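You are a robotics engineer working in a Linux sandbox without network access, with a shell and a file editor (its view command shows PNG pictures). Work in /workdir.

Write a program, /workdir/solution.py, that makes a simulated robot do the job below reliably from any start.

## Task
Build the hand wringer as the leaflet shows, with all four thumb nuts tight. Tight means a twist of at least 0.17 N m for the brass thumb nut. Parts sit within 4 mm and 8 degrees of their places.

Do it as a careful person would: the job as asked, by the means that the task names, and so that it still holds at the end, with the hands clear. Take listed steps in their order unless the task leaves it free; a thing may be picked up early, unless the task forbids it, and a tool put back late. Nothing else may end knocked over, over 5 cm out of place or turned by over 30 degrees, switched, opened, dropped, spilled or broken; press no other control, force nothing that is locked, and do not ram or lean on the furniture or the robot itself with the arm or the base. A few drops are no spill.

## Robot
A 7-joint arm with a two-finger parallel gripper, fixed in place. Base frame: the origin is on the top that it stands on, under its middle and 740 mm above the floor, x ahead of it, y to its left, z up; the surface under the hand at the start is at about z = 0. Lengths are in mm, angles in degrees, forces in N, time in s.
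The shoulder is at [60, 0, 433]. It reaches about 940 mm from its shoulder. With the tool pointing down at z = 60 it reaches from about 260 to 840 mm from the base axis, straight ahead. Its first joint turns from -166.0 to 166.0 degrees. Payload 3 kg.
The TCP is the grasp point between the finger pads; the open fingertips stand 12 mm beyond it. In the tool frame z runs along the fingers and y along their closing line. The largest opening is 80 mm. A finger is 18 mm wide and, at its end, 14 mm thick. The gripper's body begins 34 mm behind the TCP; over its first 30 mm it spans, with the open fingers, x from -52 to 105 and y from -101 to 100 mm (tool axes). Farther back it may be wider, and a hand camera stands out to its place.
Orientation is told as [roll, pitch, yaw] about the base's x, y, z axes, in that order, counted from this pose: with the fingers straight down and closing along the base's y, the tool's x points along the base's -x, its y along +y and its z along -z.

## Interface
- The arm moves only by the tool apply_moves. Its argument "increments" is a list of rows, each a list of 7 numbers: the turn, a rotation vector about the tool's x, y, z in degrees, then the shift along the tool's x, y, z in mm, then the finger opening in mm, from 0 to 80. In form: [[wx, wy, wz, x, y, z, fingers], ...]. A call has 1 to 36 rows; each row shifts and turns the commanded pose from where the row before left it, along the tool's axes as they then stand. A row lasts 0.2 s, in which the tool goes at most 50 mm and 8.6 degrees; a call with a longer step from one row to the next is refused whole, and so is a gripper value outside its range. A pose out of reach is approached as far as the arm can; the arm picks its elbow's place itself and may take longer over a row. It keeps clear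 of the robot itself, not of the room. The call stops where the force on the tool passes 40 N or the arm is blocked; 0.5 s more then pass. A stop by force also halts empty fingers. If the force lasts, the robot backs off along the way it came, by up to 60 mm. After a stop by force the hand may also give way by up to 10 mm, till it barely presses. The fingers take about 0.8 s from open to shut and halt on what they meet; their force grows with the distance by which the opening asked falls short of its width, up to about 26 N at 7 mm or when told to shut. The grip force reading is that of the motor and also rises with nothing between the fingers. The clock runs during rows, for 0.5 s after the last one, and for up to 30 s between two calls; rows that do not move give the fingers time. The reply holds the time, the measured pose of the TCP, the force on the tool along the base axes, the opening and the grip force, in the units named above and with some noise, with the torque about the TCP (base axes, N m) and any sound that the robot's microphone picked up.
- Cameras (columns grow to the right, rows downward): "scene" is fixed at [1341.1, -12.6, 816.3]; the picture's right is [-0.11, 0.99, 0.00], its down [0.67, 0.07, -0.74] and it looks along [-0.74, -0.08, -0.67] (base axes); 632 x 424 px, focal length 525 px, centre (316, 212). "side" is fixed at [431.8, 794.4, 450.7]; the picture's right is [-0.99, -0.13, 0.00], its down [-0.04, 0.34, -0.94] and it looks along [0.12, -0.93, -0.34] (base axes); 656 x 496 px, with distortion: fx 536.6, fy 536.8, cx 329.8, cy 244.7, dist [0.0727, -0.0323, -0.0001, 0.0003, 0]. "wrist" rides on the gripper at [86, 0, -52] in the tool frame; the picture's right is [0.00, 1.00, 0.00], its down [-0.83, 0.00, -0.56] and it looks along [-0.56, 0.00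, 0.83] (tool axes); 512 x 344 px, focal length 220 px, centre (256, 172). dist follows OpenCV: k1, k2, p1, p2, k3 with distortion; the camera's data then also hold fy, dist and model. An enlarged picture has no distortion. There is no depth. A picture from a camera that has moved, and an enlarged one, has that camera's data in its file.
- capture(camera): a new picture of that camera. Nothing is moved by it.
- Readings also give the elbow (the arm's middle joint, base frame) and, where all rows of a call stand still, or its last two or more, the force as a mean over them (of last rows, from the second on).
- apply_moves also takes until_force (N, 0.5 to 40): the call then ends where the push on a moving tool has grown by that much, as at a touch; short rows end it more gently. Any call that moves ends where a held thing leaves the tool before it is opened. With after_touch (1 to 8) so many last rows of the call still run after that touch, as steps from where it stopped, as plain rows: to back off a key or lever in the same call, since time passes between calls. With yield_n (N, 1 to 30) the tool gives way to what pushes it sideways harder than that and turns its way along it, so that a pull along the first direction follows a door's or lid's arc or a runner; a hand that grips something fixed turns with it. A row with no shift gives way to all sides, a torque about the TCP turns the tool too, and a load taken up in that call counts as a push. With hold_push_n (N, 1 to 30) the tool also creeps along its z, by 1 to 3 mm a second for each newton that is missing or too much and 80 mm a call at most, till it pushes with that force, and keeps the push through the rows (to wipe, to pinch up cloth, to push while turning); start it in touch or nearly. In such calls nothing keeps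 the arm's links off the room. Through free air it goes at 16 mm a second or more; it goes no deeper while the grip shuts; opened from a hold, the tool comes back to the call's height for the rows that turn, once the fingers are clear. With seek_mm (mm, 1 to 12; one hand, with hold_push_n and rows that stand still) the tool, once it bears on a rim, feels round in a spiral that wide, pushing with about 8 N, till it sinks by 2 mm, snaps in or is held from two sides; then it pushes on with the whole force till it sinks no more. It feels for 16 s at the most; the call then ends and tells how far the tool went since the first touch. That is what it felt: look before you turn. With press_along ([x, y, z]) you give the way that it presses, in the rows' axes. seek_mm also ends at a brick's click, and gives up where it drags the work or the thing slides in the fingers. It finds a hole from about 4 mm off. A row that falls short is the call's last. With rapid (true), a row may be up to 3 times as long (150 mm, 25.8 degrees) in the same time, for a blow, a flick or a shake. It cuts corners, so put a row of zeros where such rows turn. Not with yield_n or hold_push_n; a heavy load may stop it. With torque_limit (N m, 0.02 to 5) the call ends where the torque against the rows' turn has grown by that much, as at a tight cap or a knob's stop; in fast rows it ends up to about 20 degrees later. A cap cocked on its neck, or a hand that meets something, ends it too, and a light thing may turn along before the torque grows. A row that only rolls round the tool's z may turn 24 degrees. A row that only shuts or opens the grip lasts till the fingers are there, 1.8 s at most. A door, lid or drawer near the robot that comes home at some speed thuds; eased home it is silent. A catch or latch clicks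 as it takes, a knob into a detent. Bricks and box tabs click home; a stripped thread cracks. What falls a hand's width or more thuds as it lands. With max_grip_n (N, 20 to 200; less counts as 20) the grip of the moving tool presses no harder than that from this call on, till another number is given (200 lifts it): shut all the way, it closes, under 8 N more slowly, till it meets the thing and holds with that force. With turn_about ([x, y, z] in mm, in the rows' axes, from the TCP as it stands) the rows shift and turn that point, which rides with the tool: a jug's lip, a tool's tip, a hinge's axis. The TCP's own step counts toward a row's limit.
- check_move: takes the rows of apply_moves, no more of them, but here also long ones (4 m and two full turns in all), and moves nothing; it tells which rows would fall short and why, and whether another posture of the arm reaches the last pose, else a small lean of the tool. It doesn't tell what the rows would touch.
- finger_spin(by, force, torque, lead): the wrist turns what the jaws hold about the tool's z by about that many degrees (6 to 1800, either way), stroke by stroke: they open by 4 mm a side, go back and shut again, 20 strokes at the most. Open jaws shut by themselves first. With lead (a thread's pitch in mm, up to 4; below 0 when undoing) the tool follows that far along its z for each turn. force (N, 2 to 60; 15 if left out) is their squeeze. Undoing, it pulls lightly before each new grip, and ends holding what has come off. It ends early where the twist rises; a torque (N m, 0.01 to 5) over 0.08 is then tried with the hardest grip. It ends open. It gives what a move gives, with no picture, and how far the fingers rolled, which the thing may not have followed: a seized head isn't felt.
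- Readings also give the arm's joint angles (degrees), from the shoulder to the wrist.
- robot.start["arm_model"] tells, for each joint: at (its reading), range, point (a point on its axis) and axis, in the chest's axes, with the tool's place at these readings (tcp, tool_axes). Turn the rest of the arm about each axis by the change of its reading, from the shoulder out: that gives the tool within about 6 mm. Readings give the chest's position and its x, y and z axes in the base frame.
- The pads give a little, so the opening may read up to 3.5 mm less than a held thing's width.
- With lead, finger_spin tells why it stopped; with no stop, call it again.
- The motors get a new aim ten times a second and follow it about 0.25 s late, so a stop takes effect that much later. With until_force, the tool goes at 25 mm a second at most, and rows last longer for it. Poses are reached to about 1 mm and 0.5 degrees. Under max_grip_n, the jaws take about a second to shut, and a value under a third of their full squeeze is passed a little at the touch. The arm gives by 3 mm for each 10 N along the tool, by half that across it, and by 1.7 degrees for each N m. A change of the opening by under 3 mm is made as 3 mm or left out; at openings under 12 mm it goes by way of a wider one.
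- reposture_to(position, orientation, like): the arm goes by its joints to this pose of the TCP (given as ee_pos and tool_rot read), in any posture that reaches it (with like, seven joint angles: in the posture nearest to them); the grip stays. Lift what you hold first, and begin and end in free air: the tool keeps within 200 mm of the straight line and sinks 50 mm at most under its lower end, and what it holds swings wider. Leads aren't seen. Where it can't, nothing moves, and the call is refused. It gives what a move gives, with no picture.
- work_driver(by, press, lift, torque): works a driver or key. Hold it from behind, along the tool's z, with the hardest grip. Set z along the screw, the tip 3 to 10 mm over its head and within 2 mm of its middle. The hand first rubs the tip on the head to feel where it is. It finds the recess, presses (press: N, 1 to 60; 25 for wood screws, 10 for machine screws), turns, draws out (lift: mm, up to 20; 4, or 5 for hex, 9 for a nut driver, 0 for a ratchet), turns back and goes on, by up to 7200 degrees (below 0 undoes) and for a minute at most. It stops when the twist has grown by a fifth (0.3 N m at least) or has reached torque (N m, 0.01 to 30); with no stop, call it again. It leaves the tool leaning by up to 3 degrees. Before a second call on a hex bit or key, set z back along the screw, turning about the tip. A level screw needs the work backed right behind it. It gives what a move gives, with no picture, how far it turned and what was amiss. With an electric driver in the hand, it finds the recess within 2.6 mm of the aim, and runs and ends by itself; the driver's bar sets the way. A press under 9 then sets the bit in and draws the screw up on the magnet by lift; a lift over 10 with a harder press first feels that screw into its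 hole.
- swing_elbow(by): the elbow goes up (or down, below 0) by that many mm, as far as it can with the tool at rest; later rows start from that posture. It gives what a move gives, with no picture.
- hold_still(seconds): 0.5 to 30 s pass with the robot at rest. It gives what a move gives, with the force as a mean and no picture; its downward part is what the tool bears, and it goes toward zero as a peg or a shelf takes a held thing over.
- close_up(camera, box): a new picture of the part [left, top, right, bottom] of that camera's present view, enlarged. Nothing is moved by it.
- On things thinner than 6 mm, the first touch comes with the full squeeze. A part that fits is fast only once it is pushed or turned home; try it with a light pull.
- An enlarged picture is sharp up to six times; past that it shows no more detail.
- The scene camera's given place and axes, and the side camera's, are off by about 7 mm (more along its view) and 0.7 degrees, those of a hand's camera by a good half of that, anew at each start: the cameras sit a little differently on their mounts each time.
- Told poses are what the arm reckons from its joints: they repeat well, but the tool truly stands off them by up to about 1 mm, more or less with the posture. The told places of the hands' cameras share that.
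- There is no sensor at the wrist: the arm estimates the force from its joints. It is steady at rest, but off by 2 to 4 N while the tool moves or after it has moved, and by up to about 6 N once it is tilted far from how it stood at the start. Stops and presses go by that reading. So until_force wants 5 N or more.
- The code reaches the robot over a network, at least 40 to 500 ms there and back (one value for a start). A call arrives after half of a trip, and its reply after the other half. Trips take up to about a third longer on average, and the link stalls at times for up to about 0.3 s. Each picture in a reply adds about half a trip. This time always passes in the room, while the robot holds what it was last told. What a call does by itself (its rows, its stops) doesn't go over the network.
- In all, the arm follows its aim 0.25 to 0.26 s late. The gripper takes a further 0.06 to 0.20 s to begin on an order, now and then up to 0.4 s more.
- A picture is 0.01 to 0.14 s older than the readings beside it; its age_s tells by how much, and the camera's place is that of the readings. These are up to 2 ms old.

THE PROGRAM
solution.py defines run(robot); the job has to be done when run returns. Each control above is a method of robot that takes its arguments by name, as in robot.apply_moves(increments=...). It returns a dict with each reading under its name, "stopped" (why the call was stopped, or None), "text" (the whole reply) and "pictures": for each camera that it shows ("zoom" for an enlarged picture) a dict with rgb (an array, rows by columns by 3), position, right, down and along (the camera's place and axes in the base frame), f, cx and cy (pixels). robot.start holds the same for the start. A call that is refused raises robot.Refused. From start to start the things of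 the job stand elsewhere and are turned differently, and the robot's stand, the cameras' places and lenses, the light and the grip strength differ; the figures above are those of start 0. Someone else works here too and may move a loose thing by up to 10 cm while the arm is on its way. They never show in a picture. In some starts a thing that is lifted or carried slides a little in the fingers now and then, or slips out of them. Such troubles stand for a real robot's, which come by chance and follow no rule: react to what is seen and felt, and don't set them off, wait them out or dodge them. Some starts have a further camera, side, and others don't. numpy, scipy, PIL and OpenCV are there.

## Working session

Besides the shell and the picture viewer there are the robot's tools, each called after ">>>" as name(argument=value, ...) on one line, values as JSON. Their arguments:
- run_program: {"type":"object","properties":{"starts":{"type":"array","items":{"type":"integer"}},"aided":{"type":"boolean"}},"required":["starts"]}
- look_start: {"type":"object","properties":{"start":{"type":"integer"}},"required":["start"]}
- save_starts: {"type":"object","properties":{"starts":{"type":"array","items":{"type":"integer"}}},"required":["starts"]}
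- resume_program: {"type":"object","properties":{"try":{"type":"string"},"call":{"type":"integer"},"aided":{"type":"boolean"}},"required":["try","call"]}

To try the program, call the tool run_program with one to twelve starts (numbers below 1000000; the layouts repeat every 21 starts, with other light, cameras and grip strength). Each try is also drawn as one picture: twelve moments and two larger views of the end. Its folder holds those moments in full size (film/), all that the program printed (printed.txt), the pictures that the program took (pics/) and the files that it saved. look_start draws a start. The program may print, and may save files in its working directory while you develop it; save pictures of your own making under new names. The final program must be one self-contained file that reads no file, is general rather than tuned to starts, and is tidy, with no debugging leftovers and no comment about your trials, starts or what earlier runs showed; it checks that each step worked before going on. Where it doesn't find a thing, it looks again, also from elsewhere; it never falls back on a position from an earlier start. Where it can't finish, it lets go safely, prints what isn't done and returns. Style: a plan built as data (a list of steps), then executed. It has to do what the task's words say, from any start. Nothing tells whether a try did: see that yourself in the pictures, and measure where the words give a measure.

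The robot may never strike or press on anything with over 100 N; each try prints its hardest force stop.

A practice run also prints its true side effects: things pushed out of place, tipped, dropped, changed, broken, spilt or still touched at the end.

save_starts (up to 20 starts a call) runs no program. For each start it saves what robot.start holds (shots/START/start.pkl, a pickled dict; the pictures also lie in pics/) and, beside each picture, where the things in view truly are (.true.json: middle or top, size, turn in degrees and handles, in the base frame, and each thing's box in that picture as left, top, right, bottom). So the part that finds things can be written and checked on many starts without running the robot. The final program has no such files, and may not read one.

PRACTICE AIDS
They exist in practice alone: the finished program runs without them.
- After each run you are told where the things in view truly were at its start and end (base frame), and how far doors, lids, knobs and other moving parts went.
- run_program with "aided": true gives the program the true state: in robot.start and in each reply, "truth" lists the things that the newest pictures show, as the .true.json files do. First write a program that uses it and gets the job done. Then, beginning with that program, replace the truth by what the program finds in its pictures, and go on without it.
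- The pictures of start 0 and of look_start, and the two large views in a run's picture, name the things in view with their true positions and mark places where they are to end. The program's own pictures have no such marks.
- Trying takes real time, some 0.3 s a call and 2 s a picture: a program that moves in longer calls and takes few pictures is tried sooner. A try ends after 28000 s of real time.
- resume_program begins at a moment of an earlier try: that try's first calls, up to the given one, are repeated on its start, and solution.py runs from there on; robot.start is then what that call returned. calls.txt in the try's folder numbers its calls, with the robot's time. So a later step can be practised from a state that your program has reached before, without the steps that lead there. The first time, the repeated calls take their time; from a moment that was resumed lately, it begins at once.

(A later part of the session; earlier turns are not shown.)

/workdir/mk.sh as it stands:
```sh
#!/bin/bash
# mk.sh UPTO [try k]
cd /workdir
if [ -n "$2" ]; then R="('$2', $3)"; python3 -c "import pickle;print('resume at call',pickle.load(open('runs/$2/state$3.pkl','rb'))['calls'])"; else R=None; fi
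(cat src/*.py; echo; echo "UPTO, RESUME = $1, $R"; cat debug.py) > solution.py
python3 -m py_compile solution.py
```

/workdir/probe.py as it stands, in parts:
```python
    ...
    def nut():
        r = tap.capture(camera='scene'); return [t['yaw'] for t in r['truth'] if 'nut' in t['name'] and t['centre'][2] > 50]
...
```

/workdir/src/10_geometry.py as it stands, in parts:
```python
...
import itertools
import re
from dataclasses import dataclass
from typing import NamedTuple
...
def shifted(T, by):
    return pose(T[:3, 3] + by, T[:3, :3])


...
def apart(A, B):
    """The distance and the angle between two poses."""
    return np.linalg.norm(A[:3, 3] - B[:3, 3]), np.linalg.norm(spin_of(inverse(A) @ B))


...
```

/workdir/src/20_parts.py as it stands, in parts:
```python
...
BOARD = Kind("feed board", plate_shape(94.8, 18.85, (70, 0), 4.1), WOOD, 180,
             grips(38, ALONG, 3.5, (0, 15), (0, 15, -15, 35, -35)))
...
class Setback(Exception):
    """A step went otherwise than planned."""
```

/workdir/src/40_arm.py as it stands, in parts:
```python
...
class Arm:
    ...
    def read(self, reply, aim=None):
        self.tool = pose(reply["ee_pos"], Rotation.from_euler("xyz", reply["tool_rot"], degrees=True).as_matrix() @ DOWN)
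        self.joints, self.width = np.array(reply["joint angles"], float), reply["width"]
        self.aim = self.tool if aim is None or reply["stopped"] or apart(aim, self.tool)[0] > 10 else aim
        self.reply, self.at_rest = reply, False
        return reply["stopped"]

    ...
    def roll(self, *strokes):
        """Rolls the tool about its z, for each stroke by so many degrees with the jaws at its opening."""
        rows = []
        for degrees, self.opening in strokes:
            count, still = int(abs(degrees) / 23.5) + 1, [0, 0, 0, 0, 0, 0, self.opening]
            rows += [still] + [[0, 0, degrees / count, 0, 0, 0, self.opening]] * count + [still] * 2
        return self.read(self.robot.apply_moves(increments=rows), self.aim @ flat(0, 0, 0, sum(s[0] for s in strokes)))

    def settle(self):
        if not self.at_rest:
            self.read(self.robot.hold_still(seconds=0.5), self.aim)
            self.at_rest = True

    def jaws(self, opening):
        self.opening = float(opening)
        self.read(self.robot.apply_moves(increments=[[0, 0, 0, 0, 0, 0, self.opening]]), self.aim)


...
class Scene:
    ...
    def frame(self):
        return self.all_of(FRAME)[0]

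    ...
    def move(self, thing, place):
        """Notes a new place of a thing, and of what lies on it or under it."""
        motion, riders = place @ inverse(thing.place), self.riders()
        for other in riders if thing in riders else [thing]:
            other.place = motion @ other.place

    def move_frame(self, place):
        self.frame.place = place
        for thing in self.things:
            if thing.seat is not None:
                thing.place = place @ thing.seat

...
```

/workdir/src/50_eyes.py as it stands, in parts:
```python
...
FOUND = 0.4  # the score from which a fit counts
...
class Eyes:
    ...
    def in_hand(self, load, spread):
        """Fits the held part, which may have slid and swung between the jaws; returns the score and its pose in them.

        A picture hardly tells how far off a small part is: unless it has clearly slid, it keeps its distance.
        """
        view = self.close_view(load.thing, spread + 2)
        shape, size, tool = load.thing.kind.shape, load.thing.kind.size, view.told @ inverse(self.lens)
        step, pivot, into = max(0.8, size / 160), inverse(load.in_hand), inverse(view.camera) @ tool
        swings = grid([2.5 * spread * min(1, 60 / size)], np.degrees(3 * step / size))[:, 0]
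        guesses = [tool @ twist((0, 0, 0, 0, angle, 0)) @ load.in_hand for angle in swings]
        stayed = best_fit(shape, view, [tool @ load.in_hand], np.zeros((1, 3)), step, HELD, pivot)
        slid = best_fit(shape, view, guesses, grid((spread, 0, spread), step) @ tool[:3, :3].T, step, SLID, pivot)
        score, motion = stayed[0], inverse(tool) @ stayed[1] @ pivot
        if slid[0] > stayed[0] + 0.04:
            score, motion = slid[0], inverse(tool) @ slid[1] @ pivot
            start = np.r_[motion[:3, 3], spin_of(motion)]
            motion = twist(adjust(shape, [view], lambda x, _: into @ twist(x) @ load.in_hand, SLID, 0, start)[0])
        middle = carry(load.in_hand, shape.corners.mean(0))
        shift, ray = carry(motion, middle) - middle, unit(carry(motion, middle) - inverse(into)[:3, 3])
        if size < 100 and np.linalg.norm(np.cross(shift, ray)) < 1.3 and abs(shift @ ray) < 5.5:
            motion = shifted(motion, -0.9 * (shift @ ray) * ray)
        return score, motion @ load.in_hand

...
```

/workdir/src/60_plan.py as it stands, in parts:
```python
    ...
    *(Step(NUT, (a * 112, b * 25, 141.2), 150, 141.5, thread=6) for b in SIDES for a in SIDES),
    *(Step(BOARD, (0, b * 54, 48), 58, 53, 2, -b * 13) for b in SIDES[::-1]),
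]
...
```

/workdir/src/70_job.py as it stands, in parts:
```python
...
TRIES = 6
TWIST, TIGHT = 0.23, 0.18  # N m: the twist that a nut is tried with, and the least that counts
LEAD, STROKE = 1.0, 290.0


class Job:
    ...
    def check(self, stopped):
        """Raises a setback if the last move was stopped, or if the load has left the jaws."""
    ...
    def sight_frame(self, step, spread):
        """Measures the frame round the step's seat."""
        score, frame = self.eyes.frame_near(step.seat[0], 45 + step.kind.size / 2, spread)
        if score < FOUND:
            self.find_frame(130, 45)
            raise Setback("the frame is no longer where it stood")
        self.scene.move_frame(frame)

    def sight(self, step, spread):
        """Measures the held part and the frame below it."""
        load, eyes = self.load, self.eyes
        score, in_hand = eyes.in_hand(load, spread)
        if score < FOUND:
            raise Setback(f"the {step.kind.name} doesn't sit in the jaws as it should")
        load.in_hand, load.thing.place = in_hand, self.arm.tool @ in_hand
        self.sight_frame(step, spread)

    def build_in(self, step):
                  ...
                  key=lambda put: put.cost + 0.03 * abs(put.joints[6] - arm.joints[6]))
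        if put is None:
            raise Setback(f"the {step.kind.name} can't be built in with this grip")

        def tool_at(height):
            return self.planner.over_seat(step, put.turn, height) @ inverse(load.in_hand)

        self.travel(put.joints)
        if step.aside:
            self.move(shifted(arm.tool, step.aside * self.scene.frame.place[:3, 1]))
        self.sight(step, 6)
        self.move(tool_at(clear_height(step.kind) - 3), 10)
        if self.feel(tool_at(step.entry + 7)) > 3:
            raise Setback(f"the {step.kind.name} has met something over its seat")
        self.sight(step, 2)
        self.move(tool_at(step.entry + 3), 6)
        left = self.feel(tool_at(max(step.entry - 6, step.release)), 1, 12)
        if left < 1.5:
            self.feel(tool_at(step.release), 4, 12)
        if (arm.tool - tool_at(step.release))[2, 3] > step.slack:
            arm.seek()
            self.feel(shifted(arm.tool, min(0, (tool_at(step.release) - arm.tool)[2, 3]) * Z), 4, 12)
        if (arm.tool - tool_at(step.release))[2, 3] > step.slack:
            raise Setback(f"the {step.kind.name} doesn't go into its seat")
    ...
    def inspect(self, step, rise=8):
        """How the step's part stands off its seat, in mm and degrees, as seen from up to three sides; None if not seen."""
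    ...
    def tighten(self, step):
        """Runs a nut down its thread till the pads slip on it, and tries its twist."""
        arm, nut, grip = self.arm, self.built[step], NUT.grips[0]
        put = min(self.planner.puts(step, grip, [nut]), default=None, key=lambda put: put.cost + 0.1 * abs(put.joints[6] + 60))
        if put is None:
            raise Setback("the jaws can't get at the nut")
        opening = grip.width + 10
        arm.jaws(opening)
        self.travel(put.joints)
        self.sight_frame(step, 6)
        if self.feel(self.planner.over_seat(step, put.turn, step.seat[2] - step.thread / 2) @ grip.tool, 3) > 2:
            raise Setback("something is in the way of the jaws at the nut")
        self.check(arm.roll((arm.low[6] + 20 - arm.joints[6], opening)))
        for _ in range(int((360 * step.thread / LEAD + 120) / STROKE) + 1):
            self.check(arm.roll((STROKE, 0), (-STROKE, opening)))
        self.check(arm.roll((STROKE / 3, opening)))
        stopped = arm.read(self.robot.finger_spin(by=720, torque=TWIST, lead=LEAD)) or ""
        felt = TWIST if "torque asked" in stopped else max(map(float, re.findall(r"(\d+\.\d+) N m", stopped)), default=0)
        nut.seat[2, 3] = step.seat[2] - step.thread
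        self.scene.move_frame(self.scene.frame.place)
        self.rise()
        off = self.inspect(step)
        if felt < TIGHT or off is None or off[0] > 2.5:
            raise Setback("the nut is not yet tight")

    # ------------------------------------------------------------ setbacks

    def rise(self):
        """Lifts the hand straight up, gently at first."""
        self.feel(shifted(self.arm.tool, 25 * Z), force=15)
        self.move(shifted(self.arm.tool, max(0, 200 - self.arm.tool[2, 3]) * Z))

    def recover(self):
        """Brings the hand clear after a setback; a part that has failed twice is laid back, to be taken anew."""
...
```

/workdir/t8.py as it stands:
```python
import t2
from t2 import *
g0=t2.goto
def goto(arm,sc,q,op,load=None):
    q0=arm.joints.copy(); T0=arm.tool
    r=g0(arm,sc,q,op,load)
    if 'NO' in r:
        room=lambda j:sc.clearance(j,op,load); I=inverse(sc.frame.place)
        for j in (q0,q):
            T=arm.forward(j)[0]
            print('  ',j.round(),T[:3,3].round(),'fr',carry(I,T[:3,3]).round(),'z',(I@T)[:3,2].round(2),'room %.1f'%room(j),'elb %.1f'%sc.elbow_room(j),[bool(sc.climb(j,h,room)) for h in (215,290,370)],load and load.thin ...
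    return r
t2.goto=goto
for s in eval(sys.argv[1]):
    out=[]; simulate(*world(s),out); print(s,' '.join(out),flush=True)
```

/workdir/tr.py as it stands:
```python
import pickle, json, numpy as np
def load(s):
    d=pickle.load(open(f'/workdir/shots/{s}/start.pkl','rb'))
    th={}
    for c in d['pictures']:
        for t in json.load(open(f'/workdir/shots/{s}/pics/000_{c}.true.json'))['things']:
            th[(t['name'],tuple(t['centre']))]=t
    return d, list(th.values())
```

```bash
cd /workdir; awk '/STEP 0/,/STEP 1 /' runs/032_start3/trace.txt | cut -c1-200 | sed -n '1,140p' | grep -v "fit .* \(feed\|nut\|yoke\|block\|buffer\|roller\)" | tail -95
```

```text
[73]    apply_moves 7  t136 [508.3 320.5 133.4] [  0.   30.  170.4] F [ 0.7  0.5 -0.4] w 61.3 g 0.2   
[74]    apply_moves 1  t137 [508.7 320.4 133.2] [  0.   30.  170.4] F [ 0.7  0.4 -0.4] w 68.3 g 0.1   
[75]    reposture_to 0  t141 [609.5 302.5 141.6] [ 0.  19.9 -9.8] F [ 1.  -1.2  0.9] w 68.3 g 0.1   
[77] fit 38 drip tray pic 33 score 0.91 at [569.56 310.74  10.67] yaw -9.5 d [0.57 1.41 0.67] [-0.    0.01  0.27] 0.2s
[78]    apply_moves 5  t145 [594.4 306.6  96. ] [ 0.  19.8 -9.6] F [0.  0.1 1.8] w 68.3 g 0.1   
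[79]    apply_moves 15 10.0 t149 [570.1 310.8  28.6] [ 0.  19.8 -9.7] F [ 1.2 -1.2  1.1] w 68.3 g 0.2   
[80]    apply_moves 1  t150 [570.  311.   28.9] [ 0.  19.8 -9.6] F [ 1.4 -1.1  1. ] w 55.3 g 28.8   
[81]    apply_moves 7 25 t153 [570.2 310.8  59.1] [ 0.  19.8 -9.6] F [ 0.3 -0.7  0.1] w 55.4 g 29.9   
[82]    apply_moves 11  t156 [571.4 309.2 214.8] [ 0.  19.8 -9.6] F [-0.7  0.4  0.2] w 55.4 g 29.0   
[83]    reposture_to 0  t158 [473.4 164.6 214.7] [-0.1 20.2 -4.7] F [1.  0.8 1.8] w 55.4 g 29.1   
[84]    apply_moves 3  t160 [473.3 164.7 183.7] [-0.1 20.2 -4.7] F [-0.5  0.2  0.2] w 55.4 g 29.1   
[85]    apply_moves 5  t161 [479.3 240.1 183.8] [-0.2 20.2 -4.7] F [-0.2 -1.3  0.7] w 55.4 g 28.9   
[87] fit 39 drip tray pic 34 score 0.61 at [478.61 240.63 165.34] yaw -4.4 d [0.37 0.68 0.52] [0.25 0.62 0.24] 0.0s
[87] fit 40 drip tray pic 34 score 0.69 at [478.82 240.31 167.05] yaw -4.6 d [0.61 0.36 2.23] [ 0.25 -0.62 -0.03] 0.1s
[88] fit 41 frame pic 35 score 0.74 at [472.23 164.58  -0.22] yaw 175.6 d [ 0.42  0.27 -0.22] [-0.02  0.01  0.04] 0.3s
[89]    apply_moves 8  t167 [473.  164.8 178.2] [-0.5 20.7 -4.4] F [ 0.5 -0.2  1. ] w 55.4 g 29.0   
[90]    apply_moves 29 10.0 t174 [471.6 164.8  36.2] [-0.5 20.7 -4.4] F [0.3 0.2 0.8] w 55.4 g 28.4   
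[92] fit 42 drip tray pic 36 score 0.73 at [470.94 165.21  19.43] yaw -4.2 d [ 0.    0.08 -0.04] [-0.02  0.12  0.04] 0.1s
[92] fit 43 drip tray pic 36 score 0.73 at [470.94 165.21  19.36] yaw -4.2 d [ 0.01  0.08 -0.11] [-0.04  0.21  0.04] 0.2s
[93] fit 44 frame pic 37 score 0.77 at [472.28 164.53   0.26] yaw 175.6 d [-0.05  0.04  0.26] [-0.05  0.01 -0.03] 0.3s
[94]    apply_moves 1  t178 [471.8 164.4  31.9] [-0.1 20.3 -4.3] F [-0.1  0.4  1.6] w 55.4 g 28.0   
[95]    apply_moves 8 12 t181 [472.6 164.3  30. ] [ 0.  20.3 -4.2] F [ 0.6 -0.3  2. ] w 55.4 g 29.4 stopped in row 8: the force on the tool changed by as much as was asked  
[96]    apply_moves 4 12 t182 [472.5 164.4  30. ] [-0.1 20.4 -4.6] F [ 0.  -2.2  9.4] w 55.4 g 28.4   
[97]    apply_moves 5  t188 [473.6 162.8  30. ] [ 0.  20.6 -4.6] F [0.2 0.8 1.9] w 55.4 g 28.7 stopped in row 5: it sank and bears again, or is held from two sides  
[98]    apply_moves 1 12 t189 [473.7 162.8  30. ] [ 0.  20.6 -4.6] F [-3.1 -0.3 10.9] w 55.4 g 29.1   
[98] SETBACK the drip tray doesn't go into its seat
[99]    apply_moves 6 15 t191 [473.8 163.   55.3] [ 0.  20.6 -4.6] F [0.1 0.  1.5] w 55.4 g 28.7   
[100]    apply_moves 11  t194 [473.6 162.6 215.1] [ 0.1 20.7 -4.6] F [ 0.8 -1.7 -1. ] w 55.4 g 28.9   
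[101]    reposture_to 0  t195 [472.7 164.5 183.8] [ 0.  20.1 -4.6] F [-0.4 -0.8  0.3] w 55.4 g 29.7   
[102]    apply_moves 6  t198 [478.6 239.1 183.9] [ 0.  20.1 -4.6] F [-1.1 -0.2 -0.3] w 55.4 g 29.0   
[104] fit 45 drip tray pic 38 score 0.69 at [478.55 239.69 167.32] yaw -4.5 d [-0.    0.04 -0.05] [-0.   -0.07  0.09] 0.0s
[104] fit 46 drip tray pic 38 score 0.71 at [478.53 239.67 167.41] yaw -4.5 d [-0.01  0.02  0.03] [-0.02 -0.2   0.07] 0.1s
[105] fit 47 frame pic 39 score 0.73 at [472.3  164.62  -0.04] yaw 175.6 d [-0.02 -0.09 -0.04] [-0.02  0.02  0.04] 0.4s
[106]    apply_moves 8  t203 [472.4 164.2 179. ] [-0.4 20.7 -4.7] F [ 0.5 -0.2  0.1] w 55.4 g 28.9   
[107]    apply_moves 29 10.0 t210 [472.2 163.   36.8] [-0.4 20.7 -4.7] F [0.7 0.  1.6] w 55.4 g 28.7   
[109] fit 48 drip tray pic 40 score 0.67 at [471.69 163.6   19.97] yaw -4.5 d [ 0.04 -0.06 -0.  ] [-0.11  0.05 -0.06] 0.0s
[109] fit 49 drip tray pic 40 score 0.68 at [471.7 163.6  20. ] yaw -4.5 d [ 0.05 -0.07  0.03] [-0.17  0.05 -0.06] 0.1s
[110] fit 50 frame pic 41 score 0.79 at [472.25 164.29   0.02] yaw 175.6 d [0.03 0.34 0.02] [-0.03  0.01 -0.03] 0.4s
[111]    apply_moves 1  t214 [472.2 163.2  33.2] [-0.4 20.7 -4.7] F [0.8 0.3 0.3] w 55.4 g 29.3   
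[112]    apply_moves 7 12 t217 [472.8 163.5  30.1] [-0.1 20.6 -4.5] F [1.  0.  0.6] w 55.4 g 28.8 stopped in row 7: the force on the tool changed by as much as was asked  
[113]    apply_moves 4 12 t218 [472.5 163.7  30.1] [ 0.  20.5 -4.5] F [-0.5 -1.6  9.3] w 55.4 g 29.1   
[114]    apply_moves 5  t225 [472.3 164.4  30.1] [ 0.  20.1 -4.5] F [0.8 0.2 1.1] w 55.3 g 28.7 stopped in row 5: it sank and bears again, or is held from two sides  
[115]    apply_moves 1 12 t226 [472.3 164.4  30. ] [ 0.  20.1 -4.5] F [-2.7 -1.1 10.3] w 55.3 g 28.6   
[115] SETBACK the drip tray doesn't go into its seat
[116]    apply_moves 6 15 t228 [472.1 164.4  54.4] [ 0.  20.1 -4.5] F [ 0.4  0.1 -0.7] w 55.3 g 29.0   
[117]    apply_moves 11  t232 [471.7 164.9 214.3] [ 0.  20.2 -4.5] F [-0.7 -1.1 -0.9] w 55.3 g 28.4   
[118]    reposture_to 0  t234 [569.7 310.7 214.7] [ 0.1 20.6 -9.5] F [ 1.  -1.6  0. ] w 55.3 g 28.4   
[119]    apply_moves 14  t237 [570.2 309.4  56.4] [ 0.  20.5 -9.5] F [0.6 0.3 1.2] w 55.3 g 29.0   
[120]    apply_moves 11 7 t241 [571.2 310.3  28.9] [ 0.1 20.2 -9.5] F [ 0.1 -0.9  2.3] w 55.3 g 28.5 stopped in row 11: the force on the tool changed by as much as was asked  
[121]    apply_moves 2 7 t242 [570.6 310.5  29. ] [-0.2 20.4 -9.6] F [ 0.2 -1.2  1.8] w 55.3 g 29.3 stopped in row 2: the force on the tool changed by as much as was asked  
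[122]    apply_moves 1  t244 [570.7 310.1  29.3] [-0.1 20.7 -9.6] F [ 0.1 -0.6  1.5] w 61.3 g 0.1   
[123]    apply_moves 5 15 t246 [577.  308.6  47.6] [-0.1 20.7 -9.6] F [0.  0.5 1.1] w 61.3 g 0.2   
[124]    apply_moves 7  t248 [611.3 301.8 141.4] [-0.1 20.7 -9.6] F [0.3 1.1 0.6] w 61.3 g 0.1   
[125]    apply_moves 1  t250 [611.4 302.2 141.4] [-0.1 21.  -9.5] F [ 0.2 -0.2  2. ] w 68.3 g 0.1   
[126]    reposture_to 0  t253 [529.5 317.3 141.6] [ -0.2  20.1 170.5] F [ 0.  -0.4  0.5] w 68.3 g 0.1   
[128] fit 51 drip tray pic 42 score 0.90 at [570.94 311.61  10.64] yaw -9.6 d [1.22 1.09 0.64] [ 0.   -0.01 -0.16] 0.1s
[129]    apply_moves 5  t257 [546.9 315.6  96.5] [ -0.1  20.1 170.4] F [-0.2 -0.6  2.1] w 68.3 g 0.0   
[130]    apply_moves 15 10.0 t261 [570.5 311.6  28.4] [ -0.1  20.1 170.4] F [ 0.7 -0.9 -1. ] w 68.3 g 0.0   
[131]    apply_moves 1  t263 [571.3 311.4  28.7] [ -0.1  20.1 170.3] F [ 0.2 -0.9 -0.7] w 55.4 g 28.9   
[132]    apply_moves 6 25 t265 [571.9 311.6  59. ] [ -0.1  20.1 170.3] F [-0.2 -1.1 -1. ] w 55.4 g 29.2   
[133]    apply_moves 11  t268 [572.7 310.4 214.8] [ -0.1  20.  170.3] F [ 1.5 -1.9 -1.2] w 55.4 g 29.1   
[134]    reposture_to 0  t272 [472.6 164.2 215. ] [ 0.2 19.9 -4.2] F [ 1.1 -1.1 -0.7] w 55.4 g 29.1   
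[135]    apply_moves 3  t274 [472.3 164.4 183.9] [ 0.3 19.9 -4.2] F [-1.2 -0.2  1.7] w 55.4 g 28.8   
[136]    apply_moves 6  t276 [477.7 239.2 183.5] [ 0.2 19.9 -4.1] F [ 0.5 -0.8  0.4] w 55.4 g 29.7   
[138] fit 52 drip tray pic 43 score 0.60 at [478.87 239.78 165.16] yaw 175.8 d [-0.84 -0.58  0.34] [-0.16 -0.59  0.05] 0.1s
[138] fit 53 drip tray pic 43 score 0.68 at [479.15 239.5  167.35] yaw 175.6 d [-1.14 -0.33  2.53] [-0.19  1.   -0.15] 0.2s
[139] fit 54 frame pic 44 score 0.73 at [472.37 164.64  -0.09] yaw 175.6 d [-0.1  -0.35 -0.09] [-0.02  0.02  0.03] 0.3s
[140]    apply_moves 8  t281 [470.7 164.2 178.3] [ 0.  21.  -4.3] F [-0.3  0.8  0.5] w 55.4 g 29.0   
[141]    apply_moves 29 10.0 t288 [470.6 164.2  39.1] [ 0.  21.  -4.3] F [ 0.3 -0.1  0.5] w 55.4 g 29.0   
[143] fit 55 drip tray pic 45 score 0.69 at [471.26 164.83  22.55] yaw 175.7 d [ 0.05 -0.1  -0.11] [-0.   -0.14  0.07] 0.0s
[143] fit 56 drip tray pic 45 score 0.69 at [471.24 164.87  22.2 ] yaw 175.7 d [ 0.08 -0.14 -0.45] [ 0.   -0.46  0.11] 0.1s
[144] fit 57 frame pic 46 score 0.78 at [472.3  164.44   0.01] yaw 175.6 d [0.06 0.2  0.01] [-0.04  0.   -0.03] 0.3s
[145]    apply_moves 1  t292 [470.1 163.3  34.8] [ 0.  21.  -4.3] F [0.6 0.1 0.6] w 55.4 g 28.7   
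[146]    apply_moves 8 12 t295 [471.1 163.5  30. ] [ 0.  20.9 -4.3] F [-0.4 -0.4  6.1] w 55.4 g 29.0   
[147]    apply_moves 5  t301 [471.  164.3  30.1] [ 0.  20.6 -3.8] F [ 0.  -0.4  1.1] w 55.4 g 28.8 stopped in row 5: it sank and bears again, or is held from two sides  
[148]    apply_moves 1 12 t302 [471.  164.3  30.1] [ 0.  20.6 -3.8] F [-3.3 -1.1 10.3] w 55.4 g 28.8   
[148] SETBACK the drip tray doesn't go into its seat
[149]    apply_moves 6 15 t304 [471.  164.7  54.7] [ 0.  20.6 -3.8] F [0.4 0.7 0.2] w 55.4 g 28.7   
[150]    apply_moves 11  t307 [471.2 164.3 215.2] [ 0.  20.6 -3.8] F [ 0.9  0.6 -0.8] w 55.4 g 29.7   
[151]    reposture_to 0  t309 [473.2 164.6 183.4] [-0.1 20.1 -4.4] F [-1.1  0.1 -0.2] w 55.4 g 29.0   
[152]    apply_moves 6  t311 [479.4 239.8 183.6] [-0.1 20.1 -4.3] F [ 0.2 -1.5 -0.1] w 55.4 g 28.2   
[154] fit 58 drip tray pic 47 score 0.65 at [480.28 240.12 166.77] yaw 175.6 d [-0.03 -0.03 -0.07] [ 0.03  0.11 -0.05] 0.0s
[154] fit 59 drip tray pic 47 score 0.67 at [480.26 240.09 166.84] yaw 175.5 d [-0.02 -0.    0.  ] [ 0.03  0.23 -0.07] 0.2s
[155] fit 60 frame pic 48 score 0.72 at [472.1  164.78  -0.15] yaw 175.6 d [ 0.22 -0.32 -0.15] [-0.01  0.01  0.02] 0.5s
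[156]    apply_moves 8  t316 [471.1 164.5 179.1] [-0.3 21.1 -4.4] F [-0.5  1.   1.2] w 55.4 g 29.1   
[157]    apply_moves 29 10.0 t323 [470.5 164.5  39.1] [-0.3 21.  -4.3] F [-0.6  1.   0.6] w 55.4 g 28.6   
[159] fit 61 drip tray pic 49 score 0.75 at [471.42 164.9   22.39] yaw 175.7 d [ 0.02 -0.01 -0.1 ] [ 0.04 -0.14  0.02] 0.0s
[159] fit 62 drip tray pic 49 score 0.75 at [471.41 164.92  22.09] yaw 175.7 d [ 0.03 -0.03 -0.41] [ 0.06 -0.46  0.04] 0.1s
[160] fit 63 frame pic 50 score 0.76 at [472.46 164.29   0.13] yaw 175.6 d [-0.4   0.45  0.13] [-0.04  0.    0.  ] 0.3s
[161]    apply_moves 1  t327 [471.4 164.2  35.2] [-0.3 21.1 -4.3] F [-0.2  0.5  1. ] w 55.4 g 29.0   
[162]    apply_moves 8 12 t330 [471.4 164.4  30. ] [-0.2 21.  -4.3] F [ 0.2 -0.9  3.4] w 55.4 g 28.8   
[163]    apply_moves 5  t335 [471.  163.1  30.2] [ 0.1 20.9 -4.3] F [1.5 0.7 1.6] w 55.4 g 28.9 stopped in row 5: it sank and bears again, or is held from two sides  
[164]    apply_moves 1 12 t336 [471.1 163.2  30.2] [ 0.  20.8 -4.3] F [-2.3 -0.8 10.1] w 55.4 g 29.3   
[164] SETBACK the drip tray doesn't go into its seat
[165]    apply_moves 6 15 t338 [470.6 162.6  54.5] [ 0.1 20.9 -4.3] F [ 0.1 -0.6 -0.7] w 55.4 g 29.4   
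```

```bash
cd /workdir; grep -h -i "sound" runs/032_start*/trace.txt | sed 's/.*g [0-9.]* //' | sort | uniq -c | sort -rn | head; for s in 0 1 2 3 4 5 6 19; do echo -n "$s: "; grep -h "fit .*drip tray" runs/032_start$s/trace.txt | awk '{for(i=1;i<=NF;i++) if($i=="score") sc=$(i+1); print}' | grep -E "16[3-8]\.[0-9]+ *\] yaw" | head -2 | sed 's/.*score/score/' | tr '\n' '|' | cut -c1-220; echo; done
cp -r src src_bak4
python3 - <<'E'
import re
p='/workdir/src/70_job.py'; s=open(p).read()
s=s.replace('''TWIST, TIGHT = 0.23, 0.18  # N m: the twist that a nut is tried with, and the least that counts
LEAD, STROKE = 1.0, 290.0
''','''TIGHT = 0.185  # N m: the twist that a nut has to stand
LEAD, STROKE = 1.0, 290.0
''')
a=s.index("        for _ in range(int((360 * step.thread / LEAD + 120)"); b=s.index("    # ------------------------------------------------------------ setbacks")
s=s[:a]+'''        needed, tight = int((360 * step.thread / LEAD + 120) / STROKE), False
        for stroke in range(needed + 4):
            self.check(arm.roll((STROKE, 0), (-STROKE, opening)))
            if stroke >= needed:
                tight = arm.resists(TIGHT)
                self.check(arm.roll((arm.low[6] + 20 - arm.joints[6], opening)))
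                if tight:
                    break
        nut.seat[2, 3] = step.seat[2] - step.thread
        self.scene.move_frame(self.scene.frame.place)
        self.rise()
        off = self.inspect(step)
        if not tight or off is None or off[0] > 2.5:
            raise Setback("the nut is not yet tight")

'''+s[b:]
s=s.replace('''        if step.aside:
            self.move(shifted(arm.tool, step.aside * self.scene.frame.place[:3, 1]))
        self.sight(step, 6)
''','''        if step.aside:
            self.move(shifted(arm.tool, step.aside * self.scene.frame.place[:3, 1]))
        self.sight_load(6)
        self.sight_frame(step, 6)
''')
s=s.replace('''        self.sight(step, 2)
''','''        self.sight_load(2)
        if step.kind is not BOARD:
            self.sight_frame(step, 2)
''')
s=s.replace('''    def sight(self, step, spread):
        """Measures the held part and the frame below it."""
        load, eyes = self.load, self.eyes
        score, in_hand = eyes.in_hand(load, spread)
        if score < FOUND:
            raise Setback(f"the {step.kind.name} doesn't sit in the jaws as it should")
        load.in_hand, load.thing.place = in_hand, self.arm.tool @ in_hand
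        self.sight_frame(step, spread)
''','''    def sight_load(self, spread):
        """Measures how the held part sits in the jaws."""
        load = self.load
        score, in_hand = self.eyes.in_hand(load, spread)
        if score < FOUND:
            raise Setback(f"the {load.thing.kind.name} doesn't sit in the jaws as it should")
        load.in_hand, load.thing.place = in_hand, self.arm.tool @ in_hand
''')
open(p,'w').write(s)
p='/workdir/src/40_arm.py'; s=open(p).read()
s=s.replace('''    def settle(self):''','''    def resists(self, torque):
        """Shuts the jaws and rolls the tool a little; tells whether this torque stopped it at once."""
        self.jaws(0)
        self.settle()
        start = self.tool
        stopped = self.read(self.robot.apply_moves(increments=[[0, 0, 3, 0, 0, 0, 0]] * 8, torque_limit=torque))
        return bool(stopped) and apart(start, self.tool)[1] < 10

    def settle(self):''')
open(p,'w').write(s)
p='/workdir/src/60_plan.py'; s=open(p).read()
s=s.replace("58, 53, 2, -b * 13) for b","58, 53, 2, -b * 13, -b * 85) for b")
open(p,'w').write(s)
p='/workdir/src/50_eyes.py'; s=open(p).read()
s=s.replace("if size < 100 and np.linalg.norm(np.cross(shift, ray))","if np.linalg.norm(np.cross(shift, ray))")
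s=s.replace("A picture hardly tells how far off a small part is","A picture hardly tells how far off the part is")
open(p,'w').write(s)
p='/workdir/src/10_geometry.py'; s=open(p).read()
s=s.replace("import re\n","")
open(p,'w').write(s)
E
./mk.sh 17 032_start0 14
```

```text
0: score 0.67 at [ 582.57 -153.11  164.36] yaw -44.2 d [0.42 0.29 0.12] [ 0.12 -0.27  0.12] 0.0s|score 0.68 at [ 582.58 -153.16  164.64] yaw -44.2 d [0.46 0.26 0.41] [ 0.14 -0.49  0.1 ] 0.1s|

1: score 0.63 at [526.82 278.77 164.67] yaw 178.8 d [-0.6   0.26  0.14] [ 0.15 -0.31  0.39] 0.0s|score 0.65 at [526.93 278.48 165.87] yaw 178.5 d [-0.72  0.54  1.35] [0.4  0.64 0.15] 0.1s|

2: score 0.64 at [469.   239.71 164.43] yaw 7.4 d [ 1.06 -0.37  0.26] [-0.17  0.12  0.15] 0.0s|score 0.69 at [469.22 239.62 165.31] yaw 7.4 d [ 1.27 -0.49  1.14] [-0.34 -0.29  0.07] 0.1s|

3: score 0.61 at [478.61 240.63 165.34] yaw -4.4 d [0.37 0.68 0.52] [0.25 0.62 0.24] 0.0s|score 0.69 at [478.82 240.31 167.05] yaw -4.6 d [0.61 0.36 2.23] [ 0.25 -0.62 -0.03] 0.1s|

4: score 0.70 at [ 544.13 -210.7   166.47] yaw -38.2 d [1.54 0.18 0.08] [-0.04 -0.15  0.01] 0.0s|score 0.71 at [ 544.32 -210.86  167.13] yaw -38.1 d [1.79 0.17 0.73] [-0.05 -0.13  0.03] 0.1s|

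5: 
6: score 0.70 at [516.76  -9.8  165.06] yaw 0.9 d [-0.35 -0.18  0.44] [-0.15  0.17 -0.03] 0.0s|score 0.74 at [516.87  -9.93 166.15] yaw 0.8 d [-0.24 -0.3   1.53] [-0.26 -0.7  -0.12] 0.1s|

19: score 0.70 at [583.59 288.03 165.56] yaw 169.7 d [-0.22 -0.23  0.3 ] [-0.05 -0.63  0.3 ] 0.0s|score 0.72 at [583.72 287.57 167.2 ] yaw 169.4 d [-0.44  0.19  1.94] [ 0.1   0.56 -0.07] 0.1s|

resume at call 597
```

>>> resume_program(try="032_start0", call=597, aided=true)

```text
start 0: the program ran to its end; ended at 1538 s after 113 calls; force stops 0; side effects: none; picture: runs/034_start0/film.png
truly, at the start (base frame, mm): wringer frame middle [528.0, -207.0, 75.0], turned 136.0 degrees; drip tray middle [248.0, 60.0, 7.0], turned -115.0 degrees; crank roller middle [790.0, -441.0, 40.0], turned -113.0 degrees; top roller middle [735.0, -387.0, 40.0], turned -113.0 degrees; lower block middle [543.0, 64.0, 7.0], turned 124.0 degrees; upper block middle [551.0, -76.0, 11.0], turned 141.0 degrees; rubber buffer middle [460.0, 1.0, 8.0], turned 165.0 degrees; cheek yoke middle [404.0, -39.0, 5.0], turned -140.0 degrees; feed board middle [765.0, -137.0, 5.0], turned 134.0 degrees; lower block middle [498.0, 98.0, 7.0], turned 161.0 degrees; upper block middle [423.0, 21.0, 11.0], turned 136.0 degrees; rubber buffer middle [457.0, 137.0, 8.0], turned 136.0 degrees; cheek yoke middle [362.0, -58.0, 5.0], turned -129.0 degrees; feed board middle [702.0, -166.0, 5.0], turned 137.0 degrees; brass thumb nut middle [345.0, -117.0, 7.0], turned 149.0 degrees; brass thumb nut middle [283.0, -34.0, 7.0], turned 125.0 degrees
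truly, at the end (base frame, mm): wringer frame middle [527.0, -207.0, 75.0], turned 135.0 degrees; drip tray middle [527.0, -206.0, 17.0], turned 135.0 degrees; crank roller middle [507.0, -187.0, 46.0], turned 135.0 degrees; top roller middle [527.0, -206.0, 82.0], turned 135.0 degrees; lower block middle [607.0, -286.0, 27.0], turned 135.0 degrees; upper block middle [448.0, -128.0, 105.0], turned -45.0 degrees; rubber buffer middle [447.0, -128.0, 115.0], turned 167.0 degrees; cheek yoke middle [448.0, -128.0, 130.0], turned -44.0 degrees; feed board middle [489.0, -245.0, 53.0], turned 135.0 degrees; lower block middle [447.0, -128.0, 27.0], turned 135.0 degrees; upper block middle [607.0, -285.0, 105.0], turned 135.0 degrees; rubber buffer middle [607.0, -286.0, 115.0], turned 169.0 degrees; cheek yoke middle [607.0, -286.0, 130.0], turned -45.0 degrees; feed board middle [565.0, -168.0, 53.0], turned 135.0 degrees; brass thumb nut middle [589.0, -303.0, 142.0], turned 136.0 degrees; brass thumb nut middle [430.0, -146.0, 142.0], turned 70.0 degrees
[710 s16] DONE
[710 s16] calls 710 real 341
```

```bash
cd /workdir; cut -c1-190 runs/034_start0/trace.txt | sed -n '28,140p' | grep -v "apply_moves [0-9]*  t"; cat runs/034_start0/printed.txt | tail -5
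```

```text
[626] fit 8 thumb nut pic 6 score 0.79 at [ 431.44 -145.89  141.73] yaw -44.5 d [ 0.1   0.17 -3.86] [ 0.   -0.24  0.  ] 0.1s
[626] inspect thumb nut at (112, 25) [0.22 0.24]
[628]    reposture_to 0  t1351 [ 431.3 -146.5  180.4] [ 0.1  0.  45.3] F [ 0.2 -0.1  1.1] w 33.1 g 0.0   
[630] fit 9 frame pic 7 score 0.81 at [ 529.65 -205.35   -0.49] yaw 135.5 d [ 0.13 -1.71 -0.49] [-0.   -0.02  0.01] 0.4s
[631]    apply_moves 10 10.0 t1355 [ 432.3 -143.9  153.1] [ 0.1  0.1 45.4] F [ 0.4 -1.4  2.5] w 33.1 g 0.0   
[645]    apply_moves 5 15 t1425 [ 431.9 -145.4  176.6] [   0.2    0.1 -175.1] F [ 0.8  0.  -0.1] w 33.7 g 0.1   
[647]    reposture_to 0  t1430 [ 424.  -120.9  215.2] [-0.2 20.  98.7] F [ 0.7 -0.4  1.5] w 33.7 g 0.1   
[649] fit 10 frame pic 8 score 0.85 at [ 528.54 -206.43   -0.04] yaw 135.3 d [ 0.03  1.55 -0.04] [ 0.07 -0.   -0.15] 0.3s
[650] fit 11 thumb nut pic 9 score 0.79 at [ 431.53 -145.57  135.96] yaw -44.7 d [ 0.23 -0.1  -3.23] [-0.41 -0.26  0.  ] 0.1s
[650] inspect thumb nut at (112, 25) [0.07 0.49]
[650] STEP 15 feed board at (0, 54) real 205
[652]    reposture_to 0  t1436 [ 766.7 -135.3  135.7] [  0.1   0.2 -46. ] F [1.5 0.  1. ] w 49.7 g 0.1   
[654] fit 12 feed board pic 10 score 0.93 at [ 767.2  -137.11    0.2 ] yaw -45.9 d [ 1.01 -0.31  0.2 ] [-0.    0.04  0.11] 0.1s
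[656]    apply_moves 15 10.0 t1443 [ 767.1 -137.3   15.6] [  0.1   0.2 -45.9] F [1.  0.  1.4] w 49.7 g 0.1   
[658]    apply_moves 7 25 t1446 [ 766.6 -137.    45.2] [  0.1   0.2 -45.9] F [ 0.5 -0.5 -0.7] w 37.3 g 25.7   
[660]    reposture_to 0  t1452 [ 487.9 -247.   214.8] [ 13.    0.1 -44.8] F [ 1.6 -0.1 -0.2] w 37.3 g 25.8   
[664] fit 13 feed board pic 11 score 0.81 at [ 550.22 -182.98  164.24] yaw -44.9 d [ 0.44  0.09 -0.08] [-0.07 -0.17 -0.1 ] 0.0s
[664] fit 14 feed board pic 11 score 0.82 at [ 550.27 -183.02  164.17] yaw -45.0 d [ 0.5   0.08 -0.14] [-0.12 -0.2  -0.09] 0.1s
[665] fit 15 frame pic 12 score 0.70 at [ 529.87 -205.85   -0.45] yaw 135.5 d [-0.54 -1.35 -0.45] [-0.02 -0.01  0.14] 0.4s
[667]    apply_moves 20 10.0 t1464 [ 488.7 -247.1   80.1] [ 13.1   0.  -44.3] F [ 1.2 -0.1  0.3] w 37.3 g 26.3   
[669] fit 16 feed board pic 13 score 0.84 at [ 491.84 -244.18   65.15] yaw -44.3 d [0.18 0.23 0.08] [0.04 0.06 0.13] 0.1s
[669] fit 17 feed board pic 13 score 0.84 at [ 491.84 -244.19   65.18] yaw -44.3 d [0.18 0.23 0.1 ] [0.07 0.06 0.13] 0.2s
[671]    apply_moves 8 12 t1469 [ 488.8 -247.5   68.3] [ 13.1   0.1 -44.3] F [ 0.8 -0.3  1.1] w 37.3 g 26.2   
[672]    apply_moves 1 12 t1470 [ 488.8 -247.5   68.4] [ 13.1   0.1 -44.3] F [ 0.7 -0.3  1.1] w 37.3 g 25.9   
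[674]    apply_moves 6 15 t1473 [ 488.7 -246.8   93.8] [ 13.1   0.  -44.4] F [1.9 0.4 0.4] w 43.3 g 0.1   
[676]    reposture_to 0  t1478 [ 494.9 -249.   222.4] [   0.    20.1 -119.8] F [ 1.3 -0.5 -1.1] w 43.3 g 0.0   
[678] fit 18 frame pic 14 score 0.79 at [ 529.   -206.35   -0.1 ] yaw 135.4 d [ 0.27  0.97 -0.1 ] [-0.1  -0.   -0.08] 0.5s
[679] fit 19 feed board pic 15 score 0.89 at [ 490.79 -244.28   48.16] yaw -44.7 d [-0.55  0.25 -3.64] [-0.09  0.2  -0.05] 0.2s
[679] inspect feed board at (0, 54) [0.55 0.23]
[679] STEP 16 feed board at (0, -54) real 258
[681]    reposture_to 0  t1484 [ 727.3 -185.4  214.4] [  0.1  15.2 -42.8] F [ 0.4 -0.8  1.3] w 50.3 g 0.0   
[684] fit 20 feed board pic 16 score 0.93 at [ 703.92 -165.7     0.12] yaw -43.0 d [ 0.17 -0.63  0.12] [ 0.    0.01 -0.02] 0.1s
[686]    apply_moves 15 10.0 t1493 [ 703.9 -165.2   17. ] [  0.2  15.1 -42.9] F [ 1.2 -0.1  1.6] w 50.3 g 0.1   
[688]    apply_moves 6 25 t1496 [ 702.9 -165.3   46.8] [ -0.1  14.8 -43. ] F [1.8 0.2 0.1] w 37.3 g 25.7   
[690]    reposture_to 0  t1501 [ 568.7 -165.   182.3] [-13.4  14.7 -48.1] F [1.6 0.2 1.5] w 37.3 g 25.8   
[693] fit 21 feed board pic 17 score 0.81 at [ 506.49 -228.32  165.97] yaw -44.8 d [ 0.83  0.17 -0.08] [ 0.04  0.02 -0.14] 0.0s
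[693] fit 22 feed board pic 17 score 0.85 at [ 506.73 -228.52  166.06] yaw -44.8 d [1.14 0.18 0.01] [ 0.09  0.06 -0.13] 0.1s
[694] fit 23 frame pic 18 score 0.84 at [ 528.9  -206.98    0.28] yaw 135.3 d [-0.37  0.52  0.28] [-0.01 -0.01 -0.07] 0.4s
[696]    apply_moves 20 10.0 t1512 [ 569.8 -165.4   83. ] [-13.4  14.7 -48. ] F [ 0.9 -0.4  1.2] w 37.3 g 25.8   
[698] fit 24 feed board pic 19 score 0.81 at [ 567.33 -168.1    66.44] yaw -44.7 d [ 0.56  0.03 -0.24] [-0.05 -0.07  0.06] 0.0s
[698] fit 25 feed board pic 19 score 0.82 at [ 567.25 -168.16   65.99] yaw -44.8 d [ 0.56  0.04 -0.7 ] [-0.08  0.29  0.06] 0.1s
[700]    apply_moves 9 12 t1517 [ 569.4 -165.6   71.8] [-13.4  14.7 -48. ] F [1.8 0.  0.9] w 37.3 g 26.0   
[702]    apply_moves 1 12 t1527 [ 567.2 -165.5   65.5] [-12.6  14.9 -48.3] F [ 1.3 -0.4  1.5] w 37.3 g 25.8   
[704]    apply_moves 6 15 t1530 [ 566.9 -165.3   90.1] [-12.6  14.9 -48.3] F [ 1.4 -1.2 -0.6] w 43.3 g 0.2   
[706]    reposture_to 0  t1534 [ 569.8 -167.9  223.8] [  0.   20.1 -48.7] F [ 1.  -0.6 -0.2] w 43.3 g 0.0   
[708] fit 26 frame pic 20 score 0.71 at [ 528.91 -206.73   -0.37] yaw 135.1 d [ 0.17 -0.19 -0.37] [-0.01 -0.03 -0.2 ] 0.3s
[709] fit 27 feed board pic 21 score 0.93 at [ 566.56 -167.75   48.88] yaw -44.7 d [-0.86  0.19 -2.76] [-0.07  0.65  0.22] 0.1s
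[709] inspect feed board at (0, -54) [0.57 0.69]
[710 s16] DONE
[710 s16] calls 710 real 341
```

View /workdir/runs/034_start0/film.png

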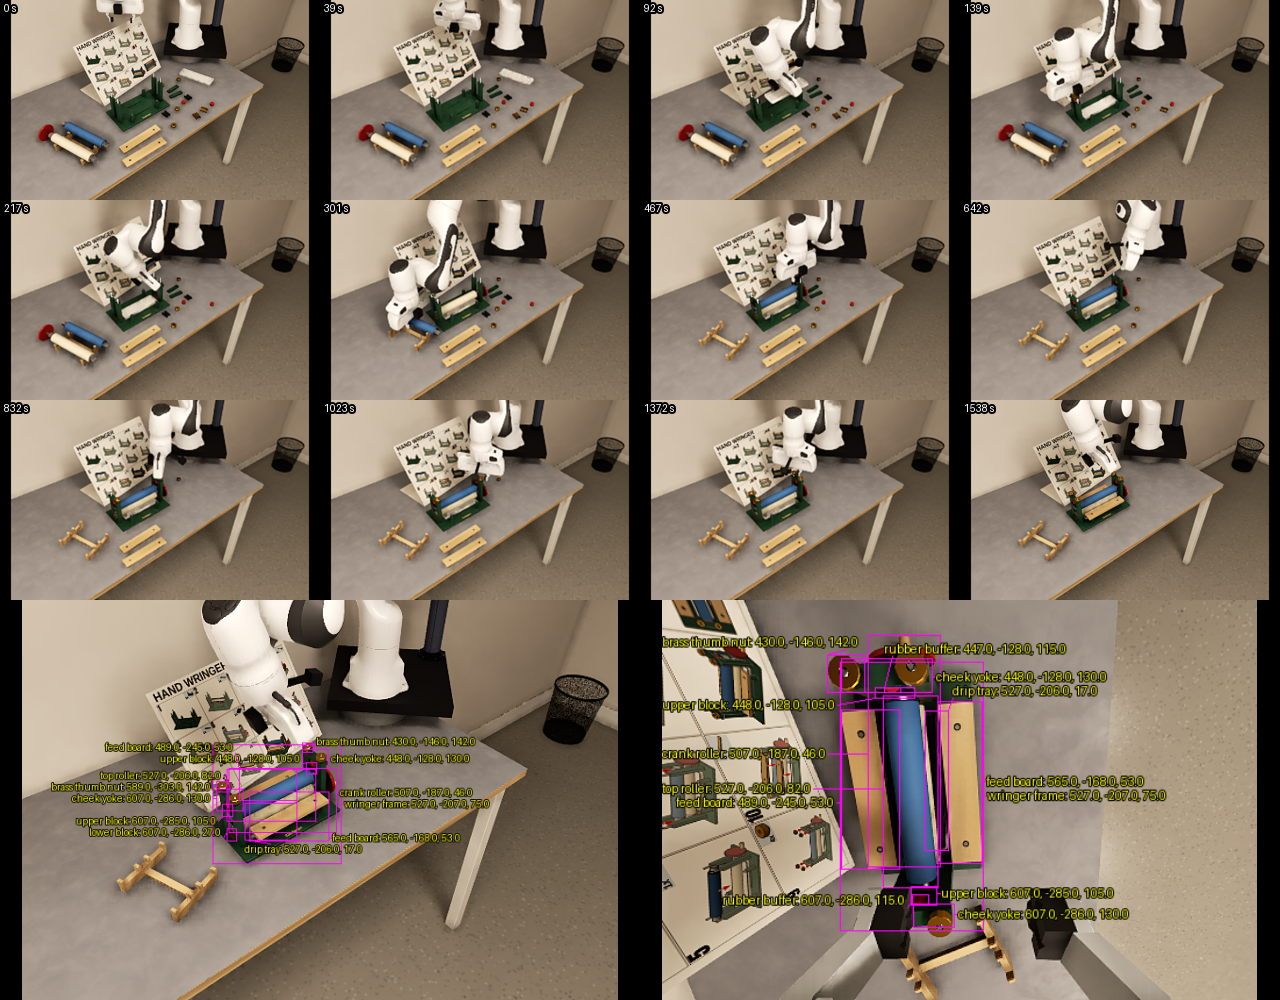

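```bash
cd /workdir; cut -c1-210 runs/034_start0/trace.txt | grep -E "^\[(63[0-9]|64[0-6])\]"; cat t2.py; export OMP_NUM_THREADS=1 OPENBLAS_NUM_THREADS=1; time python3 t8.py "[6]"
```

```text
[630] fit 9 frame pic 7 score 0.81 at [ 529.65 -205.35   -0.49] yaw 135.5 d [ 0.13 -1.71 -0.49] [-0.   -0.02  0.01] 0.4s
[631]    apply_moves 10 10.0 t1355 [ 432.3 -143.9  153.1] [ 0.1  0.1 45.4] F [ 0.4 -1.4  2.5] w 33.1 g 0.0   
[632]    apply_moves 9  t1357 [ 432.4 -144.1  153.1] [ -0.2  -0.3 164.2] F [ 1.3 -0.2  1.1] w 33.1 g 0.1   
[633]    apply_moves 32  t1365 [ 432.8 -144.2  152.9] [ -0.1  -0.1 164.4] F [ 1.7 -0.3  1.1] w 33.8 g 0.0   
[634]    apply_moves 32  t1372 [ 432.7 -144.2  152.7] [  0.3  -0.1 164.3] F [ 1.  -0.4  0.1] w 33.3 g 0.1   
[635]    apply_moves 32  t1380 [ 432.6 -144.7  152.8] [  0.1   0.1 164.2] F [0.9 0.3 1.6] w 33.9 g 0.0   
[636]    apply_moves 32  t1388 [ 432.3 -144.3  152.8] [ -0.1  -0.2 164.4] F [3.3 0.5 0.6] w 33.7 g 0.1   
[637]    apply_moves 32  t1395 [ 432.6 -144.4  152.8] [  0.   -0.1 164.3] F [1.  0.3 0. ] w 33.2 g 0.2   
[638]    apply_moves 32  t1403 [ 432.5 -144.2  153.2] [  0.    0.  164.4] F [ 1.6 -0.8  0.8] w 33.7 g 0.0   
[639]    apply_moves 32  t1410 [ 432.8 -144.1  153.6] [  0.2   0.  164.3] F [ 1.2 -0.2  1. ] w 33.7 g 0.0   
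[640]    apply_moves 32  t1418 [ 432.6 -144.2  153. ] [  0.1   0.2 164.3] F [0.6 0.4 0.5] w 33.3 g 0.0   
[641]    apply_moves 1  t1419 [ 432.1 -146.1  152.7] [  0.2   0.2 164. ] F [ 0.  -4.7  0.3] w 22.7 g 26.1   
[643]    apply_moves 8  t1421 [ 432.6 -146.3  152.7] [  0.2   0.2 161.5] F [ 1.7 -0.5  0.2] w 22.7 g 26.0 stopped in row 3: the torque grew by the amount asked  
[644]    apply_moves 4  t1423 [ 432.5 -146.2  152.4] [   0.2    0.1 -175.1] F [0.7 0.7 0.2] w 33.7 g 0.0   
[645]    apply_moves 5 15 t1425 [ 431.9 -145.4  176.6] [   0.2    0.1 -175.1] F [ 0.8  0.  -0.1] w 33.7 g 0.1   
[646]    apply_moves 2  t1426 [ 431.9 -145.2  199.8] [   0.2    0.2 -175.1] F [ 1.  -0.1  1. ] w 33.7 g 0.1   
from dev import *
from tr import load
leaf=pickle.load(open('leaf.pkl','rb'))
KN={'wringer frame':FRAME,'drip tray':TRAY,'crank roller':CRANK_ROLLER,'top roller':TOP_ROLLER,'lower block':LOWER_BLOCK,'upper block':UPPER_BLOCK,'rubber buffer':BUFFER,'cheek yoke':YOKE,'feed board':BOARD,'brass thumb nut':NUT}
def world(s):
    d,th=load(s)
    class R: start=d
    arm=Arm(R); sc=Scene(arm,[Thing(STAND,np.eye(4))]); sc.things.append(Thing(LEAFLET,leaf[s if s!=12 else 33]))
    for t in th:
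        k=KN.get(t['name'])
        if not k: continue
        T=flat(*t['centre'][:2],k.rest,t.get('yaw',0) if k.period else 0)
        if k is CRANK_ROLLER: T=T@flat(-28.5,0)
        if not any(o.kind is k and apart(o.place,T)[0]<5 for o in sc.things): sc.things.append(Thing(k,T))
    a,b=sc.all_of(TOP_ROLLER)[0].place,sc.all_of(CRANK_ROLLER)[0].place
    d=a[:2,3]-b[:2,3]
    sc.things.append(Thing(RACK,flat(*(a[:2,3]+b[:2,3])/2,0,yaw_of(a)+(180 if a[:2,1]@d<0 else 0))))
    return arm,sc,Planner(arm,sc)
def goto(arm,sc,q,op,load=None):
    r=sc.route(q,op,load); arm.joints=q; arm.tool=arm.forward(q)[0]; return '/%s'%('%d%d'%(len(r[0]),len(r[1])-1) if r else 'NOROUTE')
def lifted(arm,tk):
    arm.tool=shifted(tk.thing.place@tk.grip.tool,LIFT*Z); arm.joints=arm.solve(arm.tool,tk.joints)
def simulate(arm,sc,pl,out):
    drawn=0
    bench=ConvexHull(np.vstack([[(0,0)]]+[carry(t.place,t.kind.shape.corners)[:,:2] for t in sc.things if t.kind is not STAND])).equations
    def aside(t):
        tk=pl.any_take(t); pc=tk and pl.spot(tk,bench)
        if pc is None: out.append('<NOSPOT %s>'%t.kind.name); return False
        o='<%s %s>%s'%(t.kind.name,carry(inverse(sc.frame.place),t.place[:3,3])[:2].round(),carry(inverse(sc.frame.place),pc[:3,3])[:2].round()); o+=goto(arm,sc,tk.joints,tk.opening); lifted(arm,tk)
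        t.place=pc; t2=pl.take(t,tk.grip); out.append(o+goto(arm,sc,t2.joints,tk.grip.width,Load(t,inverse(tk.grip.tool)))); return True
    for st in PLAN:
        th=sc.loose(st.kind)
        if not th: out.append('-'); continue
        tk=None
        for _ in range(5):
            if st.kind is CRANK_ROLLER and (t:=pl.hemmed_in()):
                if aside(t): continue
            if st.kind in ROLLERS:
                h=pl.haul(st,drawn)
                if h and h[1]:
                    out.append('[haul %d c%d]'%(h[1],h[0].grip.cost)+goto(arm,sc,h[0].joints,h[0].opening)); drawn+=h[1]; R=sc.riders(); d=h[1]*R[0].place[:3,1]
                    for t in R: t.place=shifted(t.place,d)
                    continue
            tk=pl.ways(st)
            if tk: break
            t=pl.in_the_way(st,drawn)
            if not t or not aside(t): break
        if tk is None: out.append(st.kind.name.upper()+'!'+str(th[0].place[:2,3].round())); thing=th[0]
        else:
            thing=tk.thing; o=st.kind.name[:2]+'%d'%tk.cost+goto(arm,sc,tk.joints,tk.opening); lifted(arm,tk)
            ih=inverse(tk.grip.upright if st.kind is TOP_ROLLER else tk.grip.tool); put=min(pl.puts(st,tk.grip,[thing]),key=lambda p:p.cost,default=None)
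            out.append(o+(goto(arm,sc,put.joints,tk.grip.width,Load(thing,ih)) if put else '/NOPUT'))
        thing.seat=flat(*st.seat); thing.place=sc.frame.place@thing.seat
if __name__=='__main__':
  for s in eval(sys.argv[1]):
    t0=time.time(); out=[]; simulate(*world(s),out)
    print(s,' '.join(out),'%.0fs'%(time.time()-t0),flush=True)
6 <drip tray [338.  32.]>[ -89. -197.]/01/21 dr12/00/11 lo12/01/10 lo29/01/11 <yoke [222.   5.]>[210. 105.]/01/21 [haul 70 c0]/01 cr6/00/01 [haul -40 c0]/01 to3/00/11 up11/00/11 <upper block [ 239. -183.]>[ 180. -180.]/01/00 up39/00/11 ru31/01/11 RUBBER BUFFER![181.  22.] yo6/01/10 yo95/01/10 th1/01/10 th16/01/10 - - fe15/10/11 fe43/01/10
real	0m22.035s
user	0m21.665s
sys	0m0.136s
```

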